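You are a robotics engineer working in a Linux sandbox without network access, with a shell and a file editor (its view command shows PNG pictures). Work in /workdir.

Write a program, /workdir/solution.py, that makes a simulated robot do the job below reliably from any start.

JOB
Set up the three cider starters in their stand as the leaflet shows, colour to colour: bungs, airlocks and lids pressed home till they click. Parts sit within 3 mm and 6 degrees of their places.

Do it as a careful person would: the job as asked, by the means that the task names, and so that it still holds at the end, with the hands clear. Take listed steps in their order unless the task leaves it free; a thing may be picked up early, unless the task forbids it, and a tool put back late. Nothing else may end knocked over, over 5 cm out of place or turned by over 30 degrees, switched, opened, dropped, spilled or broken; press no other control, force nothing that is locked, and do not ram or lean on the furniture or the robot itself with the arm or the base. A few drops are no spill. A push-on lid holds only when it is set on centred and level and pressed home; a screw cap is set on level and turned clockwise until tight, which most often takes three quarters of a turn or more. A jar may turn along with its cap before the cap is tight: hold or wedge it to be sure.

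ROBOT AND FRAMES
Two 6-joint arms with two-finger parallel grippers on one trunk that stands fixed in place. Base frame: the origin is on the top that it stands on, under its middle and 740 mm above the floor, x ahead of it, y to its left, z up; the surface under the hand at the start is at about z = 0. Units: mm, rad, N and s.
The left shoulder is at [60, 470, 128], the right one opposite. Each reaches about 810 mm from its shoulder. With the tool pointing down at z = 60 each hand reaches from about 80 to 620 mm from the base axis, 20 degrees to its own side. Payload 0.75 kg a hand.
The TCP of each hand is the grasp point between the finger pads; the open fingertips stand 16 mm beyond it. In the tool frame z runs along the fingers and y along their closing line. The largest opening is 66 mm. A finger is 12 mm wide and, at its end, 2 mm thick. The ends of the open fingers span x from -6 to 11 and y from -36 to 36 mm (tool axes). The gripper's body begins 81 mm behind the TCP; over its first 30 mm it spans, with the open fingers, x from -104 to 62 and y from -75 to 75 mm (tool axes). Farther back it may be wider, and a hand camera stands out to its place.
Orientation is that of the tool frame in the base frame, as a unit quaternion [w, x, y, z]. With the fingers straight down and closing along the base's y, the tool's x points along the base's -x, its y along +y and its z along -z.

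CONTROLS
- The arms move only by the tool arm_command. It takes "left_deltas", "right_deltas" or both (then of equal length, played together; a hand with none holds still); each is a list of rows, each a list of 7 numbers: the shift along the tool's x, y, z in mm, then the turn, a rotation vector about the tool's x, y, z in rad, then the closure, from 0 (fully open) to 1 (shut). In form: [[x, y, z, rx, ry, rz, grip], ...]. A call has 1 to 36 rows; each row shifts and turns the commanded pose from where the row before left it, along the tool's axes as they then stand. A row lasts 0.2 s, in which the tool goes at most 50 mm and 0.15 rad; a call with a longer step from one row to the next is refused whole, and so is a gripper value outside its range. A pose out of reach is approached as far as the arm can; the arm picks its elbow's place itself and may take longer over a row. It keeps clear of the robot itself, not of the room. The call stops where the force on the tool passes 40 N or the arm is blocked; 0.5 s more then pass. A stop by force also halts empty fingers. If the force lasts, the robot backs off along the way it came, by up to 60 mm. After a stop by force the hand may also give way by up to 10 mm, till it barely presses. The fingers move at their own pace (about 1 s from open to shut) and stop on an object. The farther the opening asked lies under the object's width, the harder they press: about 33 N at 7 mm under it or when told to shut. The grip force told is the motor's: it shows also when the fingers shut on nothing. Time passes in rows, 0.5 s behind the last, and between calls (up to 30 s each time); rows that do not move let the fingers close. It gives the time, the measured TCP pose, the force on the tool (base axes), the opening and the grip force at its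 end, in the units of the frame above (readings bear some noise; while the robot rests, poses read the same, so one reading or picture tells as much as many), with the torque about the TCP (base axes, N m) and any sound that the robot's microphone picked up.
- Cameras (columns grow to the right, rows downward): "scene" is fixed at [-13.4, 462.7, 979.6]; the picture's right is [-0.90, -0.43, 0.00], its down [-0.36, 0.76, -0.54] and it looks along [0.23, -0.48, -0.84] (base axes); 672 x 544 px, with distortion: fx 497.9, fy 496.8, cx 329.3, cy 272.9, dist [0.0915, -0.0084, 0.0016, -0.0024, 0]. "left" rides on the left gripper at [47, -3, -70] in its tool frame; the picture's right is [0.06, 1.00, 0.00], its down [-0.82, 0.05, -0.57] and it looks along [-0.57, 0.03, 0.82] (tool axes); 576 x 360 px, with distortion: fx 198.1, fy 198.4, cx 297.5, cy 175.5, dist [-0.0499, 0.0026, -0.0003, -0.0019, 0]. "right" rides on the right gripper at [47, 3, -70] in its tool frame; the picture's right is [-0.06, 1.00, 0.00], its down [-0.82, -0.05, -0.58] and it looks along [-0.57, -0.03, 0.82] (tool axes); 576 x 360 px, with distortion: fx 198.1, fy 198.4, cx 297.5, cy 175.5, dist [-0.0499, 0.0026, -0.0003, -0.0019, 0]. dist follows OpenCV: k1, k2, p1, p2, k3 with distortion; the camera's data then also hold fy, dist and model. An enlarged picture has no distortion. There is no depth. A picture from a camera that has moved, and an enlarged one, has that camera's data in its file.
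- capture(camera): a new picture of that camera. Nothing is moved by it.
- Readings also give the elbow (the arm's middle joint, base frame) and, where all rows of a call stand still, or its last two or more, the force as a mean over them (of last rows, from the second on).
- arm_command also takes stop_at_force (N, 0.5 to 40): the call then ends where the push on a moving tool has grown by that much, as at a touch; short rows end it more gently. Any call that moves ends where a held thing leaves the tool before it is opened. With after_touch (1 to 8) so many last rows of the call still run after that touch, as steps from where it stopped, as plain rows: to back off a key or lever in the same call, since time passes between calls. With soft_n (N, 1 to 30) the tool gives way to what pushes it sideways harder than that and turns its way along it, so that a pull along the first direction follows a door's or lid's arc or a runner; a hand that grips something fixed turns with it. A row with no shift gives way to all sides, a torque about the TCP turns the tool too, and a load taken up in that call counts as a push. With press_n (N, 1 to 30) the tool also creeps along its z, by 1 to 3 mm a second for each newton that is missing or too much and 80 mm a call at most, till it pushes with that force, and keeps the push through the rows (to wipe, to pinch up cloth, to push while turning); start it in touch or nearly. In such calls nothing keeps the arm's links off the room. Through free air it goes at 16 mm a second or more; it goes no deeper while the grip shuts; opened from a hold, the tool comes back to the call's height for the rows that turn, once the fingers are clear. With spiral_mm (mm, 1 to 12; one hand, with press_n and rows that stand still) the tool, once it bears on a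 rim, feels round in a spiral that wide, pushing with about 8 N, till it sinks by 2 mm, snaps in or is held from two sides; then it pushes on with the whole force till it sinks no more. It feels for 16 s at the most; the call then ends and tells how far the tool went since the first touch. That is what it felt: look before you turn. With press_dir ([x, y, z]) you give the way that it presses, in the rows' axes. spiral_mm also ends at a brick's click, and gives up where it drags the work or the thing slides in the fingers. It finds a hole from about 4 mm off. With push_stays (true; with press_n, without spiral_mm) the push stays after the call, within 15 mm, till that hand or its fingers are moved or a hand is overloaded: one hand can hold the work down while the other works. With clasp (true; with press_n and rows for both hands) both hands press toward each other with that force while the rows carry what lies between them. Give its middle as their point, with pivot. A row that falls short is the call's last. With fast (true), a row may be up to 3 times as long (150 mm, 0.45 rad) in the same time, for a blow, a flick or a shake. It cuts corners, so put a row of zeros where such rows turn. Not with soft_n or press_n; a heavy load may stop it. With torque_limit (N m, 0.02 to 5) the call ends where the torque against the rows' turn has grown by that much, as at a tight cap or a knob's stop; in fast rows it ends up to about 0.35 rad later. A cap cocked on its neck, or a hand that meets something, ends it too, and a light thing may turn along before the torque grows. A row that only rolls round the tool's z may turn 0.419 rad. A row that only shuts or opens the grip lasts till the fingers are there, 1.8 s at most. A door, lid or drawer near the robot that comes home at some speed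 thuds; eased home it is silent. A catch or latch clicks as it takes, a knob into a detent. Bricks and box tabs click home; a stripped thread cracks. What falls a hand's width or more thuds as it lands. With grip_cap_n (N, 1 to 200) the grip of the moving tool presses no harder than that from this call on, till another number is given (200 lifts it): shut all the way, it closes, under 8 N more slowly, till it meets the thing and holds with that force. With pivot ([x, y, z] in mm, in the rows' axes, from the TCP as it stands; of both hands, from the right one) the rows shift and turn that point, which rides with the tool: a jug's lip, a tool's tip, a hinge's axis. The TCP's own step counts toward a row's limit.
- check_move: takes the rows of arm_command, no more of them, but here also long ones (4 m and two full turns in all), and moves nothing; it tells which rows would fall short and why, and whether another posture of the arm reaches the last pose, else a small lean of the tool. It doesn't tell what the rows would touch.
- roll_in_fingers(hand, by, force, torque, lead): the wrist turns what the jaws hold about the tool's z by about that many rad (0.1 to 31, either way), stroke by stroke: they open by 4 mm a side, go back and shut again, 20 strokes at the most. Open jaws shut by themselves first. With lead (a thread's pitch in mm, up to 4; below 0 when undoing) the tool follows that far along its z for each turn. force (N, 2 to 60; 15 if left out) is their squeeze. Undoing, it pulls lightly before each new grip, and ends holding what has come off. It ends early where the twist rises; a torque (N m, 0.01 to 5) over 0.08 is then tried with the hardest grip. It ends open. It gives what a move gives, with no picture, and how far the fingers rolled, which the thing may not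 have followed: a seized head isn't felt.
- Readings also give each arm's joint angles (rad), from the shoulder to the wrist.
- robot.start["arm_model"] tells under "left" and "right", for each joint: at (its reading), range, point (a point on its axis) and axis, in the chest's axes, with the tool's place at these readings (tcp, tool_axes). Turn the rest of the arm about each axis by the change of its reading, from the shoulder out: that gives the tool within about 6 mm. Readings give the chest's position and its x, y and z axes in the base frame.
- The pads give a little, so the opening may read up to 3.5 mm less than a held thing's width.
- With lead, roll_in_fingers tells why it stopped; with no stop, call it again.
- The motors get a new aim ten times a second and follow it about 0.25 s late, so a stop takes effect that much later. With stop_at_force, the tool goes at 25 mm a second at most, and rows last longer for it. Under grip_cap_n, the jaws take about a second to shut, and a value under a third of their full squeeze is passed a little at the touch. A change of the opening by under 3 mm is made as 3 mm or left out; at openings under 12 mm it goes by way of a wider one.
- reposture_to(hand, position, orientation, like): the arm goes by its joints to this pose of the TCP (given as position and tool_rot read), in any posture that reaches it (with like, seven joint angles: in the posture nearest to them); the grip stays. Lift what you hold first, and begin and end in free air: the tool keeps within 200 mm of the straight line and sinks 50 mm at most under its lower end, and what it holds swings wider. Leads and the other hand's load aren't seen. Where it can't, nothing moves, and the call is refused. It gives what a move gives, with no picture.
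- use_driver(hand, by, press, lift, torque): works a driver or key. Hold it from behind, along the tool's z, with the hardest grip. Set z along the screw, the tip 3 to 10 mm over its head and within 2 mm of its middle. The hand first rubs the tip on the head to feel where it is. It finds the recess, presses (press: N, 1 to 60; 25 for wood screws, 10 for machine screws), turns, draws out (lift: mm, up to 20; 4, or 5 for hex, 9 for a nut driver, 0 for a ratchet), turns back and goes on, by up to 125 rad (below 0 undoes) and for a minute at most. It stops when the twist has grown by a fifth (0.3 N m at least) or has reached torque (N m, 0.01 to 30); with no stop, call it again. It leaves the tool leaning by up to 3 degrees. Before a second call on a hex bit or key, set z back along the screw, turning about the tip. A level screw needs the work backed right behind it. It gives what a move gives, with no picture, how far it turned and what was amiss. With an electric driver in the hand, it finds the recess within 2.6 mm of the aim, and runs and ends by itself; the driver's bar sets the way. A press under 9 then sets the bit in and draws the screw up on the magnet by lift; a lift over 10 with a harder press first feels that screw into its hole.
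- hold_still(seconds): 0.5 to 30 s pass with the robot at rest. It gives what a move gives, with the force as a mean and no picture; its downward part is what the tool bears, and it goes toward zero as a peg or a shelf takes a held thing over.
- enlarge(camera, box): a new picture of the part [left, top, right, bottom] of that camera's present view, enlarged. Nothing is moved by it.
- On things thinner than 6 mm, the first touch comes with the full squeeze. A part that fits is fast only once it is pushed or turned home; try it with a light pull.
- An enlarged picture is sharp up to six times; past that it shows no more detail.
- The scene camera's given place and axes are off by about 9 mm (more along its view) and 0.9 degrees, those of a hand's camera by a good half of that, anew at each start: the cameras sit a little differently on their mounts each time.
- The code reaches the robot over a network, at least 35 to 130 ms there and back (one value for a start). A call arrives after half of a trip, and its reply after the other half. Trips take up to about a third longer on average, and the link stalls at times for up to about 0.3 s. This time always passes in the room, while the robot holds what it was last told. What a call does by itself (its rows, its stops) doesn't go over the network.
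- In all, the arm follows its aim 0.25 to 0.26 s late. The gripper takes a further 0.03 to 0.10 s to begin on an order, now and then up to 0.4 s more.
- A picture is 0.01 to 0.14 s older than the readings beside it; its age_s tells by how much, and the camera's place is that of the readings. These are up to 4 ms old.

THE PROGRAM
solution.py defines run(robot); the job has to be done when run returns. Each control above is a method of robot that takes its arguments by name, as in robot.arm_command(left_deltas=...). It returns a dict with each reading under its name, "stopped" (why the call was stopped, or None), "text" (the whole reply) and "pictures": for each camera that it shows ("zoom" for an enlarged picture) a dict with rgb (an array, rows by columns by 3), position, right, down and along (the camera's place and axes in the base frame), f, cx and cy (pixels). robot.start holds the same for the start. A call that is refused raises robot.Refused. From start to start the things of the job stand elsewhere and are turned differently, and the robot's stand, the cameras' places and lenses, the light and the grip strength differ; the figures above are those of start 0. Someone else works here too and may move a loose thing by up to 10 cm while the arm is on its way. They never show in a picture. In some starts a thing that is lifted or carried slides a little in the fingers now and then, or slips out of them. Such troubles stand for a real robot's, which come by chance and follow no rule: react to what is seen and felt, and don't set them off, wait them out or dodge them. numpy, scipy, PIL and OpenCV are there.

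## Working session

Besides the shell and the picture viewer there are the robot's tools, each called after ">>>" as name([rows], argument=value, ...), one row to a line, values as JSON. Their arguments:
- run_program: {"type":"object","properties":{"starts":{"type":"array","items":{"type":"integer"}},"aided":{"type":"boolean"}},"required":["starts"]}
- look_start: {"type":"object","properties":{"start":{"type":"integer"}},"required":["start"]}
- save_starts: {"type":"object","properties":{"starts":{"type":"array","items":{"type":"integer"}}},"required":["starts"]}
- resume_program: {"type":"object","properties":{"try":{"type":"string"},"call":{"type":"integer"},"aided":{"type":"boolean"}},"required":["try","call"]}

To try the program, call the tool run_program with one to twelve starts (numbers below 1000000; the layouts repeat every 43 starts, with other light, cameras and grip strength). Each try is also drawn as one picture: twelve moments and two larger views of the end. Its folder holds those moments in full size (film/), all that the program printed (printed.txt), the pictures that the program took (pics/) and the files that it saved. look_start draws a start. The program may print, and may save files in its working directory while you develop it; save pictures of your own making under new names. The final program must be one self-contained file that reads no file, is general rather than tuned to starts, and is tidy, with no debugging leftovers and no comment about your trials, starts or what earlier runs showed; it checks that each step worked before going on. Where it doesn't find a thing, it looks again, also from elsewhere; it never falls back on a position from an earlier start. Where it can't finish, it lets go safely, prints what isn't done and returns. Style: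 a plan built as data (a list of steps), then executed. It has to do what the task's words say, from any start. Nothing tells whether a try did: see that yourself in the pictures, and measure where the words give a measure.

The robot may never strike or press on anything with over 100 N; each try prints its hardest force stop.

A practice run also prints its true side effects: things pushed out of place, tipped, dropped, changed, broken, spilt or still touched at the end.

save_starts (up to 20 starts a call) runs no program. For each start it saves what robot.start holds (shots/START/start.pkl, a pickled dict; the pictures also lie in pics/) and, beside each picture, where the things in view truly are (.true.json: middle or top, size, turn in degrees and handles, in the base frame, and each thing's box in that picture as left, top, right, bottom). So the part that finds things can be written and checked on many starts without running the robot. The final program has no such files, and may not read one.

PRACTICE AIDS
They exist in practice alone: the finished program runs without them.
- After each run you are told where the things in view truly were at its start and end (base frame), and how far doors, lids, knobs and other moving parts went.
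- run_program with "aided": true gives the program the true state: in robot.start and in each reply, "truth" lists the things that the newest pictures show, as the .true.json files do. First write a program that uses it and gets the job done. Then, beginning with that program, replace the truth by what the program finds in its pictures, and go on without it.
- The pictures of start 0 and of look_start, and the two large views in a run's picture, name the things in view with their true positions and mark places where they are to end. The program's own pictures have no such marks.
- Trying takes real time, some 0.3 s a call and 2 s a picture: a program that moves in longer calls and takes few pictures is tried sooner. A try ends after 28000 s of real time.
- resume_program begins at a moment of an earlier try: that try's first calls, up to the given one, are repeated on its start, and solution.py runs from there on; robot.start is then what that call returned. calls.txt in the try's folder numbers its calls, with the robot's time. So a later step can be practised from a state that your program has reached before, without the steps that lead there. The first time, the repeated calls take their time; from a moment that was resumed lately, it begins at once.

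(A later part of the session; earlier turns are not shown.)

```bash
cd /workdir; diff -r src old/src_026 && echo same; for s in 49 51 55 89 91; do echo "== $s"; grep -B2 -E "RECOVER|passed its limit" runs/026_start$s/trace.txt | grep -v -E "^--|injected" | cut -c1-165 | head -24; done; echo == 97; grep -E "spot|RECOVER|PICK (red|green|yellow) bottle" runs/026_start97/trace.txt | grep -v "sup -1\|/0.[0-4]" | cut -c1-140 | head -50
```

```text
same
== 49
 117 t 172   see_part red bottle sup 0.74/0.74 moved [-0.   0.  -0.1] est-true [0.2 0.2 1.7] tilt 0/0 true [292. 432.  61.]
 119 t 174     descend 0 miss [ 0.1 -0.1 -0. ] [-0.   0.1 -0.1]
 575 t 704     white 0.2022058823529412
 575 t 704   see_starter bell sup 0.85/0.85 moved [0. 0. 0.] est-true [-0.1  1.7  1.4] tilt 0/0 true [423.   9. 165.]
 575 t 704 RECOVER the bell does not sit as it should
== 51
 151 t 211   see_part red bottle sup 0.87/0.87 moved [ 0.2 -0.3  0.3] est-true [ 0.1  0.1 -0.2] tilt 0/0 true [377.  95.  61.]
 153 t 213     descend 0 miss [ 0.8 -0.2  0.3] [ 0.1 -0.1  0.1]
 653 t 804     descend 28 miss [ 0.3 -0.1 -1.3] [ 0.2  0.4 -0.1]
 655 t 804   see_part bell sup 0.93/0.93 moved [-0.5  0.2 -0.3] est-true [-1.4 -0.2 -0.1] tilt 0/0 true [ 161. -359.   17.]
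 657 t 807 RECOVER the right arm cannot get there
== 55
 112 t 151   see_part red bottle sup 0.75/0.75 moved [ 0.2 -0.  -0.2] est-true [ 1.1  0.4 -0.2] tilt 0/0 true [540. 386.  61.]
 114 t 153     descend 0 miss [0.7 0.7 0.3] [-0.   0.2  0. ]
 210 t 316   at right [ -20. -197.  177.] q [ 1.87 -0.35  2.12 -0.    1.15  0.01] miss [ 0.3 -0.   0.5]
 212 t 316   see_part red bottle sup 0.23/0.28 moved [0. 0. 0.] est-true [-31.    6.4  33. ] tilt 0/90 true [  14. -204.   28.]
 212 t 316 RECOVER the red bottle is not where it was
 225 t 337     descend 28 miss [ 0.4 -0.7 -0.6] [ 0.2 -0.3  0.4]
 227 t 338   see_part red bottle sup 0.48/0.60 moved [0. 0. 0.] est-true [-5.6  4.  -2.9] tilt 90/90 true [  14. -204.   28.]
 227 t 338 RECOVER the red bottle is not where it was
 239 t 360     descend 28 miss [0.2 1.  0.6] [ 0.1 -0.   0.4]
 241 t 360   see_part red bottle sup 0.73/0.73 moved [-0.1  0.4  0.5] est-true [-2.   0.7 -2.2] tilt 91/90 true [  14. -204.   28.]
 246 t 365     !! right stopped in row 1 (right hand): the force on the tool passed its limit at 40 N (the readings are from after the stop); the commanded pose is n
 246 t 365 RECOVER stopped in row 1 (right hand): the force on the tool passed its limit at 40 N (the readings are from after the stop)
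== 89
 184 t 250   see_part green bottle sup 0.79/0.79 moved [ 0.   0.1 -0.3] est-true [ 1.2  1.5 -0.9] tilt 0/0 true [321. 586.  61.]
 186 t 252     descend 0 miss [0.1 0.5 0.4] [-0.1 -0.2  0.2]
 260 t 360   at left [ 44. 198. 113.] q [-1.44  0.28  1.82 -0.27  1.81 -0.35] miss [ 1.3  2.1 -6.1]
 262 t 360   see_held green bottle sup 0.50/0.91 w 55.2 dG [-7.  -1.  12.1] [ 0. 12.  0.] est-true [ -2.1   2.  -19.6] tilt 12/1 true [ 39. 205. 116.]
 262 t 360 RECOVER the green bottle slid in the fingers
== 91
 109 t 172   see_part red bottle sup 0.76/0.76 moved [ 0.2 -0.3  0.3] est-true [-0.3 -0.   1.6] tilt 0/0 true [178. 143.  61.]
 113 t 175     descend 0 miss [ 0.7 -0.  -0. ] [ 0.2 -0.2 -0.1]
 397 t 447     descend 28 miss [-0.6  0.1 -0.9] [-0.1  0.7 -0.6]
 399 t 448   see_part red bung sup 0.00/0.00 moved [0. 0. 0.] est-true [ 70.4 -71.1   1.7] tilt 0/0 true [399. 481.  13.]
 399 t 448 RECOVER the red bung is not where it was
 558 t 643   at left [367. 605.  67.] q [ 0.55  0.41  1.68 -0.2   1.62 -0.39] miss [ 1.  -1.8 -7.8]
 560 t 643   see_part red airlock sup 0.19/0.23 moved [0. 0. 0.] est-true [13.3 -7.2 -0. ] tilt 90/90 true [347. 609.  17.]
 560 t 643 RECOVER the red airlock is not where it was
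 588 t 669   see_held red airlock sup 0.99/0.99 w 32.0 dG [-0.5  0.2 -1.7] [-0.  1. -0.] est-true [-0.4  1.5  1.6] tilt 90/90 true [346. 609.  75.]
 588 t 669 PUT red airlock red True left lean 90 91
 590 t 680 RECOVER the left arm cannot get there
 898 t1030   at left [235. -38.  76.] q [-1.25  0.56  1.28  0.01  1.11  0.21] miss [1.7 0.6 0.8]
 900 t1030   see_part green lid sup 0.63/0.63 moved [0. 0. 0.] est-true [-0.5 -0.3 -0.5] tilt 0/0 true [231. -37.   6.]
 900 t1030 RECOVER the green lid is not where it was
 919 t1059   at left [237. -37.  73.] q [-1.29  0.58  1.26  0.14  1.13 -0.46] miss [ 2.8  0.9 -2.3]
 921 t1059   see_part green lid sup 0.63/0.63 moved [0. 0. 0.] est-true [ 0.3  0.  -0.1] tilt 0/0 true [231. -37.   6.]
 921 t1059 RECOVER the green lid is not where it was
 994 t1148     sink 1.0 push 21 off [-1.1  2.7 -0.3] [ 0.5 -0.1 -0. ] Fz 25.6 
 995 t1148     sink 1.0 push 25 off [-1.2  3.1 -0.6] [ 0.7 -0.  -0. ] Fz 26.0 
 996 t1150     !! left stopped in row 2 (left hand): the force on the tool passed its limit at 40 N (the readings are from after the stop); the commanded pose is now
== 97
  99 t 156 PICK yellow bottle yellow True
 135 t 195 PICK red bottle red True
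 155 t 213 RECOVER injected drop of the red bottle
 208 t 297   spot red bottle sup 0.30/0.52 lost
 212 t 307   spot red bottle sup 0.39/0.52 lost
 212 t 307 RECOVER the red bottle is nowhere to be seen
 263 t 393 RECOVER the red bottle is nowhere to be seen
 303 t 481   spot red bottle sup 0.34/0.53 lost
 313 t 495 RECOVER the red bottle is nowhere to be seen
 371 t 619 RECOVER the red bottle is nowhere to be seen
 378 t 635   spot red bottle sup 0.36/0.52 lost
 396 t 682   spot red bottle sup 0.30/0.56 lost
 430 t 754 RECOVER the red bottle is nowhere to be seen
 432 t 756 PICK green bottle green True
 452 t 780 RECOVER the green bottle slid in the fingers
 479 t 812   spot red bottle sup 0.31/0.52 lost
 483 t 820   spot red bottle sup 0.81/0.84 est-true [ 2.8 -1.1 -0.4] tilt 90/90 true [546.  52.  27.]
 488 t 832   spot red airlock sup 0.86/0.92 est-true [-0.4 -1.1 -0.3] tilt 91/90 true [552. -82.  17.]
 488 t 832 PICK red bottle red True
 520 t 893 PICK red bottle red True
```

```bash
cd /workdir && cat build.sh && wc -l src/*.py && ls old | tail -5 && diff -rq src old/src_026 && echo same
```

```text
#!/bin/bash
# ./build.sh -> final; ./build.sh dev/x.py -> with dev recorder and x.py
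cd /workdir; if [ $# -gt 0 ]; then cat src/*.py dev/rec.py "$@" > solution.py; else cat src/*.py > solution.py; fi
python3 -m py_compile solution.py && rm -rf __pycache__
   139 src/10_base.py
   503 src/20_vision.py
    65 src/30_kin.py
   240 src/40_arm.py
    74 src/50_calib.py
    66 src/60_room.py
   355 src/70_world.py
   264 src/80_plan.py
   417 src/90_job.py
  2123 total
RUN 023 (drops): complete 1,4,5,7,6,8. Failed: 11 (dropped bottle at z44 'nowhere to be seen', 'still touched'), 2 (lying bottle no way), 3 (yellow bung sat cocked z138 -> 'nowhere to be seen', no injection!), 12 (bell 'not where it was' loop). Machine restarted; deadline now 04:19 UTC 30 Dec
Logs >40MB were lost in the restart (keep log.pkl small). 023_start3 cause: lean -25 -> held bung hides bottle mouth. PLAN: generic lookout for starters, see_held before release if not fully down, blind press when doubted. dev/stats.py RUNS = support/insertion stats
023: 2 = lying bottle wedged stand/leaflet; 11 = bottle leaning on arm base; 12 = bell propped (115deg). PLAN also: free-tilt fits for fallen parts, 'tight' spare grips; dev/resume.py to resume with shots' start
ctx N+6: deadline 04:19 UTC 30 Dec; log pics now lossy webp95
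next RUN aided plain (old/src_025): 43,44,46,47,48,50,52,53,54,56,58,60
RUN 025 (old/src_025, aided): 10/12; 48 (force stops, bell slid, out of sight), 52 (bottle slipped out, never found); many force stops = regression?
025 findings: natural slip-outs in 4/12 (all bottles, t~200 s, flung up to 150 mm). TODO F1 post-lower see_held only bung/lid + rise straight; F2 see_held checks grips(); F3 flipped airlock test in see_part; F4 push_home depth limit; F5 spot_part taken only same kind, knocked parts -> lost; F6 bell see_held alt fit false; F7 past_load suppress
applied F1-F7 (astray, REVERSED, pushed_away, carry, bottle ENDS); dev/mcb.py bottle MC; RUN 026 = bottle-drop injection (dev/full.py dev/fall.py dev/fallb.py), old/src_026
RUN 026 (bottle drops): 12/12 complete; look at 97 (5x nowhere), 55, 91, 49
src_022
src_022b
src_023
src_025
src_026
same
```

```bash
cd /workdir && cat src/10_base.py src/90_job.py
```

```text
"""Sets up the three cider starters in their stand, in the leaflet's order.

The hand cameras find the things by their colour and outline.  The same
sightings calibrate both arms.  Each step of PLAN fetches one part, by way of
the table if one arm cannot do it alone, fits it and checks that it is home.
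Units are mm, rad and N, in the base frame unless said otherwise.
"""
from contextlib import contextmanager, suppress
from dataclasses import dataclass, replace
from functools import cache
from itertools import permutations

import cv2
import numpy as np
from scipy.sparse.csgraph import dijkstra
from scipy.spatial.transform import Rotation

COLOURS = ("yellow", "green", "red")
KINDS = ("bottle", "bung", "airlock", "bell", "lid")
HANDS = ("left", "right")
X, Y, Z = np.eye(3)
DOWN = np.diag([-1.0, 1.0, -1.0])


@dataclass
class Fitting:
    """How a kind of part goes into a starter."""
    height: float      # of its middle above the table, once it is home
    entry: float       # this far above its place it first meets what takes it
    let_go: float      # this far above its place it is let go
    ease: float = 2    # how hard it is pushed on its way in
    push: float = 0    # and how hard, at the most, before it is let go


FITTINGS = {
    "bottle": Fitting(height=69, entry=24, let_go=-3),
    "bung": Fitting(height=131, entry=12, let_go=1),
    "airlock": Fitting(height=157, entry=20, let_go=1, push=14),
    "bell": Fitting(height=165, entry=42, let_go=29, ease=0),
    "lid": Fitting(height=189, entry=6.5, let_go=1),
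}
PLAN = [
    ("survey",),
    ("make_room",),
    ("fit_all", "bottle"),
    ("fit_all", "bung"),
    ("fit_all", "airlock"),
    ("fit_all", "bell"),
    ("fit_all", "lid"),
]


class Trouble(Exception):
    """A move or a check did not turn out as planned."""


# ---------------------------------------------------------------- geometry

def rot(vector):
    vector = np.asarray(vector, float)
    return Rotation.from_rotvec(vector.reshape(-1, 3)).as_matrix().reshape(vector.shape[:-1] + (3, 3))


def rotvec(matrix):
    return Rotation.from_matrix(matrix).as_rotvec()


def norm(v):
    return np.linalg.norm(v, axis=-1)


def unit(v):
    return v / np.maximum(norm(v), 1e-12)[..., None]


def ramp(value, low, high):
    return np.clip((value - low) / (high - low), 0, 1)


def swing(a, b):
    """The shortest turn, as a rotation vector, from direction a to direction b."""
    cross = np.cross(a, b)
    return unit(cross) * np.arctan2(norm(cross), a @ b)


def heading(yaw):
    return np.array([np.cos(yaw), np.sin(yaw), 0.0])


def span(low, high, step=4):
    return np.arange(low, high + 0.1, step)


def grid(*axes):
    return np.stack(np.meshgrid(*axes, indexing="ij"), -1).reshape(-1, len(axes)).astype(float)


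def frame(position=(0, 0, 0), rotation=np.eye(3)):
    """Poses as 4 x 4 matrices."""
    position, rotation = np.asarray(position, float), np.asarray(rotation, float)
    pose = np.zeros(np.broadcast_shapes(position.shape[:-1], rotation.shape[:-2]) + (4, 4))
    pose[..., :3, :3], pose[..., :3, 3], pose[..., 3, 3] = rotation, position, 1
    return pose


def inverse(pose):
    return np.linalg.inv(pose)


def place(pose, points):
    return points @ np.swapaxes(pose[..., :3, :3], -1, -2) + pose[..., None, :3, 3]


def origin(pose):
    return pose[..., :3, 3]


def axis(pose):
    return pose[..., :3, 2]


def tilt(pose):
    return np.arccos(np.clip(pose[..., 2, 2], -1, 1))


def nudge(pose, shift=(0, 0, 0), turn=(0, 0, 0)):
    """The pose shifted, and turned about its own origin, along the outer axes."""
    return frame(origin(pose) + shift, rot(turn) @ pose[..., :3, :3])


def gap(a, b):
    """The shift and the turn that lead from pose a to pose b."""
    return np.r_[origin(b) - origin(a), rotvec(b[:3, :3] @ a[:3, :3].T)]


def hand_pose(yaw, lean=0.0):
    """Fingers down, or leaning towards the heading yaw; the camera is on the near side."""
    return rot(np.multiply.outer(yaw, Z)) @ rot(np.multiply.outer(lean, -Y)) @ DOWN



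# --------------------------------------------------------------------- job

class Job:
    """The skills that carry out the steps."""

    # How well a pose is known before a look (shift, turn).
    ON_TABLE = np.r_[4, 4, 0.5, 0.005, 0.005, 0.1]
    PROPPED = np.r_[8, 8, 12, 0.3, 0.3, 0.3]
    IN_SOCKET = np.r_[3, 3, 0.6, 0.002, 0.002, 0.002]
    IN_HAND = np.r_[1, 0.7, 1, 0.015, 0.03, 0.015]
    SLID = np.r_[4, 1, 4, 0.03, 0.15, 0.03]
    # Where a part that does not go in is tried next, from its place.
    PECKS = [0 * X, 0 * X] + [heading(k * 2 * np.pi / 3) for k in range(3)]
    # The size at which parts show between the fingers.
    HELD_SCALES = {"bottle": 1, "bung": [1, 0.945, 1], "airlock": 0.99, "bell": 0.99, "lid": 0.99}
    # Parts that look much the same the other way round.
    REVERSED = {"airlock": frame(20 * Z, DOWN), "bell": frame(0 * Z, DOWN), "lid": frame(0 * Z, DOWN)}
    TRIES = 6
    PRESS_TRIES = 3

    def __init__(self, robot):
        self.world = World(robot)
        self.heading_for = None, None

    # Moving about

    def travel(self, arm, goal):
        self.heading_for = arm, goal
        self.park(self.world.other(arm))
        arm.carry(route(self.world, arm, goal))

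    def park(self, arm):
        goal = self.world.station(arm, *World.PARK)
        if abs(arm.q - goal).max() > 0.1:
            arm.follow(route(self.world, arm, goal))

    def let_go(self, arm, opening):
        """Opens the fingers and lifts them clear.  Fingers that open against something are first drawn out of it."""
        arm.relax()
        arm.set_opening(opening)
        for _ in range(2):
            if arm.opening < opening - 2.5:
                arm.set_opening(arm.opening - 3, 10)
                arm.go([nudge(arm.pose, 8 * Z)])
                arm.set_opening(opening)
        arm.held = None
        arm.rise()

    # Looking

    def see_table(self, arm):
        """Checks that the small parts around the hand are where they were."""
        moved = self.world.notice_moves(self.hide_tall(arm, arm.look()))
        if moved:
            raise Trouble("the %s has been moved" % moved[0])

    def hide_tall(self, arm, view, but=None):
        """Masks the held part in a view, and all starters but one."""
        for thing in self.world.parts:
            if thing.starter not in (None, but) or thing is arm.held:
                view.block(bodies(thing.kind), thing.pose if thing.starter else arm.pose @ arm.in_hand)
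        return view

    @contextmanager
    def past_load(self, arm, points, enough, stride, starter=None):
        """Meanwhile holds the hand a little aside, if its load hides too many of the points."""
        path = [arm.q]
        if arm.held:
            path.extend(lookout(self.world, arm, self.hide_tall(arm, arm.look(), starter), points, enough, stride))
        arm.carry(path[1:])
        yield
        arm.carry(path[-2::-1])

    def fit_part(self, view, thing, guess, reach):
        """Fits a loose part.  One that fell may also lean on something, or lie on top of it."""
        edges = close_up(thing.kind, guess)
        start = best_shift([view], edges, thing.colour, guess, shifts_within(reach, 1), 3)
        fit = level = fit_shape([view], edges, thing.colour, guess, self.ON_TABLE, (8, 5, 3, 2), start)
        for turn in (0, -0.3, 0.3, -0.6, 0.6) if thing.fell and level.support < 0.85 else ():
            guess = propped(thing.kind, level.pose, turn, origin(view.pose))
            other = fit_shape([view], edges, thing.colour, guess, self.PROPPED, (12, 8, 5, 3, 2))
            if other.support > max(fit.support, level.support + 0.15) and -4 < underside(thing.kind, other.pose) < 36:
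                fit = other
        return fit

    def see_part(self, arm, thing, reach):
        """Measures a loose part that should lie within reach of its known place."""
        view = arm.zoom(place(thing.pose, surface(thing.kind)))
        fit = self.fit_part(view, thing, thing.pose, reach)
        if thing.kind in self.REVERSED and (thing.fell or fit.support < 0.8):
            other = self.fit_part(view, thing, thing.pose @ self.REVERSED[thing.kind], reach)
            if other.support > 0.7 and other.merit > 1.2 * fit.merit:
                thing.pose = other.pose
                raise Trouble("the %s is the other way round" % thing)
        if fit.support < (0.5 if thing.kind == "bottle" else 0.65) or fit.in_sight < 0.4:
            thing.lost = True
            raise Trouble("the %s is not where it was" % thing)
        thing.pose = fit.pose

    def see_held(self, arm):
        """Measures how the part sits in the hand.  Gives how far it has slid, in mm."""
        thing, before = arm.held, arm.in_hand
        if not arm.grips():
            raise Trouble("the %s has slipped out of the fingers" % thing)
        edges = [edge.moved(scale=self.HELD_SCALES[thing.kind]) for edge in close_up(thing.kind, thing.pose)]
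        sure = 0.6 if thing.kind == "bottle" else 0.8
        view = arm.zoom(place(arm.pose @ before, surface(thing.kind)))
        view.pose = arm.camera_in_hand()
        start = best_shift([view], edges, thing.colour, before, grid(span(-3, 3, 0.5), span(-2, 2, 0.5), [0]), 3)
        fit = fit_shape([view], edges, thing.colour, before, self.IN_HAND, (8, 5, 3, 2), start)
        needed = max(fit.support + 0.2, sure - 0.02)
        for turn in span(-0.9, 0.9, 0.15) if fit.support < sure else ():
            guess = nudge(before, turn=turn * Y)
            guess = best_shift([view], edges, thing.colour, guess, grid(span(-14, 14, 1), [0], span(-14, 14, 2)), 3)
            other = fit_shape([view], edges, thing.colour, guess, self.SLID, (8, 5, 3, 2))
            if other.support > max(fit.support, needed) and other.in_sight > 0.4:
                fit = other
        if fit.support > sure - 0.15:
            arm.hold(thing, fit.pose)
        arm.astray = fit.support <= sure - 0.15 or norm(axis(arm.in_hand) - arm.grip.hands[0, 2, :3]) > 0.35
        thing.fell |= arm.astray
        return max(norm(origin(arm.in_hand) - origin(before)), 40 * norm(axis(arm.in_hand) - axis(before)))

    def see_stand(self, arm):
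        world, edges = self.world, CLOSE_UPS["stand"]
        contour = np.vstack([points for _, points, *_ in arm.wide.contour(edges, None, world.stand.pose)])
        with self.past_load(arm, place(world.stand.pose, contour), 0.14, 30):
            view = self.hide_tall(arm, arm.look())
        start = best_shift([view], edges, None, world.stand.pose, shifts_within(6, 1))
        fit = fit_shape([view], edges, None, world.stand.pose, [4, 4, 0.5, 0.002, 0.002, 0.03], (4, 3, 2), start)
        if fit.in_sight < 0.1:
            raise Trouble("the stand is out of sight")
        if fit.support < 0.4:
            world.stand.lost = True
            raise Trouble("the stand is not where it was")
        world.move_stand(fit.pose)

    def see_starter(self, arm, colour):
        """Measures where a starter's top is, and checks that its topmost part is there."""
        world = self.world
        top = world.starter(colour)[-1]
        foot, edges = frame(world.feet[colour]), STARTERS[top.kind]
        points = place(foot, np.vstack([edge.points for edge in edges]))
        with self.past_load(arm, place(foot, rings((14, points[:, 2].max()))), 0.25, 12, colour):
            view = arm.zoom(points, lenient=False)
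            if arm.held:
                view.block(bodies(arm.held.kind), arm.pose @ arm.in_hand)
        start = best_shift([view], edges, colour, foot, shifts_within(7, 0.7), 3)
        fit = fit_shape([view], edges, colour, frame(origin(foot) * [1, 1, 0]), self.IN_SOCKET, (8, 5, 3, 2), start)
        checks_bell = top.kind in ("bell", "lid") and not top.home
        white = bell_showing(view, fit.pose) if checks_bell else 0
        if fit.in_sight < 0.15 or white is None:
            raise Trouble("the %s is out of sight" % top)
        if fit.support < 0.45 or checks_bell and (white > 0.4) != (top.kind == "bell"):
            if top.doubted and not top.home:
                top.starter, top.clicked, top.lost, top.fell = None, False, True, True
                top.pose = resting(top.kind, top.pose)
            else:
                world.stand.lost = fit.support < 0.45
            top.doubted = not top.doubted
            raise Trouble("the %s does not sit as it should" % top)
        top.doubted = False
        world.move_starter(colour, origin(fit.pose))

    def spot_part(self, arm, view, thing):
        """Looks closely at whatever in a view could be a lost part, resting in any way."""
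        for pixel in self.world.suspects(view, thing):
            guesses = likely_rests(view, thing.kind, thing.colour, pixel)
            close = arm.zoom(np.vstack([place(guess, surface(thing.kind)) for guess in guesses]))
            fit = max((self.fit_part(close, thing, guess, 3) for guess in guesses), key=lambda fit: fit.merit)
            sure = fit.support > 0.8
            if thing.kind == "bottle":
                band = banded(close, fit.pose, thing.colour)
                alone = sum(t.lost and t.kind == "bottle" for t in self.world.parts) == 1
                sure = fit.support > 0.55 and (alone if band is None else band)
            if sure and fit.in_sight > 0.6 and not self.world.taken(thing.kind, fit.pose):
                thing.found(fit.pose)
                thing.fell |= abs(np.degrees(tilt(fit.pose)) - RESTS[thing.kind][0][0]) > 8
                return

    def search(self, thing):
        """Looks for a lost thing from one place after another."""
        world, views = self.world, []
        for arm, q in world.lookouts(thing):
            with suppress(Trouble):
                self.travel(arm, q)
                views.append(arm.look())
                if thing in world.fixtures:
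                    world.find_fixture(views, thing)
                else:
                    self.spot_part(arm, views[-1], thing)
            if not thing.lost:
                break
        else:
            thing.fell = True
            raise Trouble("the %s is nowhere to be seen" % thing)
        for other in world.pushed_away(thing) if thing.fell else ():
            other.lost = other.fell = True
            with suppress(Trouble):
                self.search(other)

    # Handling

    def pick(self, thing, colour, direct):
        way = plan_pick(self.world, thing, self.world.goal(thing.kind, colour), direct)
        arm = way.arm
        arm.grip = way.grip
        arm.set_opening(way.grip.opening)
        self.travel(arm, way.above)
        self.see_table(arm)
        self.see_part(arm, thing, 8)
        arm.descend(thing.pose @ way.hand, (28,))
        arm.wait()
        self.see_part(arm, thing, 3)
        arm.descend(thing.pose @ way.hand, (10, 0))
        arm.set_opening(0, way.grip.squeeze)
        arm.wait()
        if not arm.grips():
            raise Trouble("the fingers missed the %s" % thing)
        planned = inverse(way.hand)
        arm.hold(thing, nudge(planned, gap(planned, inverse(arm.pose) @ thing.pose)[:3] * [1, 0, 1]))
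        arm.rise()
        self.see_held(arm)

    def put(self, arm, colour, direct):
        """Takes the held part into its starter, or to the table on its way there (no colour: just sets it down)."""
        thing, goal = arm.held, self.world.goal(arm.held.kind, colour) if colour else None
        way = plan_put(self.world, arm, goal, direct and not arm.astray)
        self.travel(arm, way.above)
        if way.pose is goal:
            arm.look()
        else:
            self.see_table(arm)
        if self.see_held(arm) > 4 or arm.astray and way.pose is goal:
            raise Trouble("the %s slid in the fingers" % thing)
        if way.pose is goal:
            self.insert(arm, colour)
        else:
            arm.descend(arm.aim(way.pose), (25, 12, 6))
            arm.lower(arm.aim(way.pose), -4, 1.0)
            thing.found(resting(thing.kind, arm.pose @ arm.in_hand))
            self.let_go(arm, arm.grip.opening)

    def insert(self, arm, colour):
        world, thing, fitting = self.world, arm.held, FITTINGS[arm.held.kind]
        leaning = tilt(arm.in_hand) < np.radians(148)
        sight = fitting.entry + 7 if leaning else fitting.let_go + HOVER
        for again, peck in enumerate(self.PECKS):
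            if leaning or again:
                arm.descend(arm.aim(world.seat(thing.kind, colour)), (sight + 10, sight))
                arm.wait()
            if thing.kind == "bottle":
                self.see_stand(arm)
            else:
                self.see_starter(arm, colour)
            hand = nudge(arm.aim(world.seat(thing.kind, colour)), peck)
            arm.descend(hand, [fitting.entry + h for h in (20, 9, 3) if fitting.entry + h < sight - 3])
            arm.lower(hand, fitting.let_go, fitting.ease)
            if thing.kind in ("bung", "lid"):
                self.see_held(arm)
            pose = inverse(world.seat(thing.kind, colour)) @ arm.pose @ arm.in_hand
            if pose[2, 3] < (fitting.entry + fitting.let_go) / 2 and tilt(pose) < 0.17:
                break
            arm.relax()
            arm.glide(nudge(hand, (fitting.entry + 15) * Z), 0.4)
            arm.wait()
            self.see_held(arm)
            if arm.astray:
                raise Trouble("the %s turned in the fingers" % thing)
        else:
            raise Trouble("the %s does not go in" % thing)
        thing.starter, thing.pose, thing.presses = colour, world.seat(thing.kind, colour), 0
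        if fitting.push:
            arm.push_home(hand, fitting.push)
        self.let_go(arm, arm.grip.width + 6 if thing.kind == "bell" else arm.grip.opening)
        if not self.needs_press(thing):
            self.see_starter(arm, colour)
            thing.home = True

    def needs_press(self, thing):
        thing.clicked |= any(arm.clicked for arm in self.world.arms)
        return thing.kind in PRESSES and not thing.clicked and thing.presses < self.PRESS_TRIES

    def finish(self, thing):
        """Checks a part that sits in its starter, and presses it home if it needs that."""
        way = plan_press(self.world, thing)
        arm = way.arm
        arm.grip = way.grip
        arm.set_opening(way.grip.opening)
        self.travel(arm, way.above)
        if not (thing.doubted and self.needs_press(thing)):
            self.see_starter(arm, thing.starter)
        if self.needs_press(thing):
            hand = thing.pose @ way.hand
            arm.descend(hand, (22, 10, 1 if way.grip.squeeze else 7))
            if way.grip.squeeze:
                arm.set_opening(0, way.grip.squeeze)
            arm.push_home(hand, np.inf)
            thing.presses += 1
            self.let_go(arm, way.grip.opening)
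            self.see_starter(arm, thing.starter)
            if self.needs_press(thing):
                raise Trouble("the %s does not click" % thing)
        thing.home = True

    # Getting over mishaps

    def recover(self, arm):
        """Finds out what a hand still holds, and takes it up into the clear."""
        arm.wait()
        if arm.held and (arm.held.starter or not arm.grips()):
            self.world.drop(arm)
        if not arm.held and arm.closure == 1:
            self.let_go(arm, arm.grip.opening)
        elif self.world.travel_room(arm, arm.q[None])[0] < 15:
            arm.rise()

    def attempt(self, skill, *arguments):
        try:
            skill(*arguments)
        except (Trouble, ValueError, LookupError, TypeError, cv2.error) as trouble:
            print("Trouble:", trouble)
            self.world.mishaps.append(self.heading_for)
            for arm in self.world.arms:
                with suppress(Trouble):
                    self.recover(arm)

    def advance(self, thing, colour, direct):
        """Does the next thing that brings a part nearer to its place, whatever state it is in."""
        world = self.world
        holder = next((arm for arm in world.arms if arm.held), None)
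        if holder:
            self.put(holder, None if world.stand.lost else colour, direct and not world.stand.lost)
        elif world.stand.lost or thing.lost:
            self.search(world.stand if world.stand.lost else thing)
        elif thing.starter:
            self.finish(thing)
        else:
            self.pick(thing, colour, direct)

    def work(self, thing, done, colour=None, direct=False):
        """Works on one thing until it is done or has failed too often, and ends with empty hands."""
        world = self.world
        world.mishaps = []
        for arm in world.arms:
            arm.clicked = False
        for _ in range(5 * self.TRIES):
            if len(world.mishaps) >= self.TRIES or not any(arm.held for arm in world.arms) and done():
                break
            self.attempt(self.advance, thing, colour, direct)
        for arm in world.arms:
            for skill in [self.set_down] * self.TRIES + [self.let_down] * 2:
                if arm.held:
                    self.attempt(skill, arm)

    def set_down(self, arm):
        self.put(arm, None, False)

    def let_down(self, arm):
        """Lowers the held part onto whatever is below it."""
        floor = nudge(arm.pose, -arm.pose[2, 3] * Z)
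        for _ in range(4):
            arm.lower(floor, 0, 1.0)
        self.world.drop(arm)
        self.let_go(arm, arm.grip.opening)

    # The steps of the plan; each tells whether the next may follow

    def survey(self):
        """Calibrates the arms and finds everything."""
        world = self.world
        self.attempt(world.first_survey)
        self.work(world.stand, lambda: not world.stand.lost)
        for thing in world.fixtures + world.parts:
            if thing.lost and not world.stand.lost:
                self.attempt(self.search, thing)
        return not world.stand.lost

    def make_room(self):
        """Moves those small parts to the free table that the starters would hem in."""
        for thing, colour in zip(self.world.parts, COLOURS * len(KINDS)):
            if thing.kind != "bottle" and not thing.lost:
                self.work(thing, lambda: not thing.lost and not hemmed_in(self.world, thing), colour)
        return True

    def part_for(self, kind, colour):
        seat = self.world.seat(kind, colour)
        fitting = [t for t in self.world.parts
                   if t.kind == kind and t.colour in (colour, "white") and t.starter in (colour, None)]
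        return min(fitting, key=lambda t: (not t.starter, np.inf if t.lost else apart(t.pose, seat)))

    def fit_all(self, kind):
        """Brings the three parts of a kind home; one that fails is tried again after the others."""
        for colour in plan_order(self.world, kind) * 3:
            thing = self.part_for(kind, colour)
            self.work(thing, lambda: thing.home, colour, True)
        return all(thing.home for thing in self.world.parts if thing.kind == kind)

    def withdraw(self):
        for arm in self.world.arms * 3:
            self.attempt(self.park, arm)

    def report(self):
        undone = ["%s (%s)" % (t, "no click heard" if t.home else "not fitted") for t in self.world.parts
                  if not t.home or t.kind in PRESSES and not t.clicked]
        print("Not done: " + ", ".join(undone) if undone else "All three starters are set up.")


def run(robot):
    job = Job(robot)
    for step, *details in PLAN:
        if not getattr(job, step)(*details):
            break
    job.withdraw()
    job.report()
```

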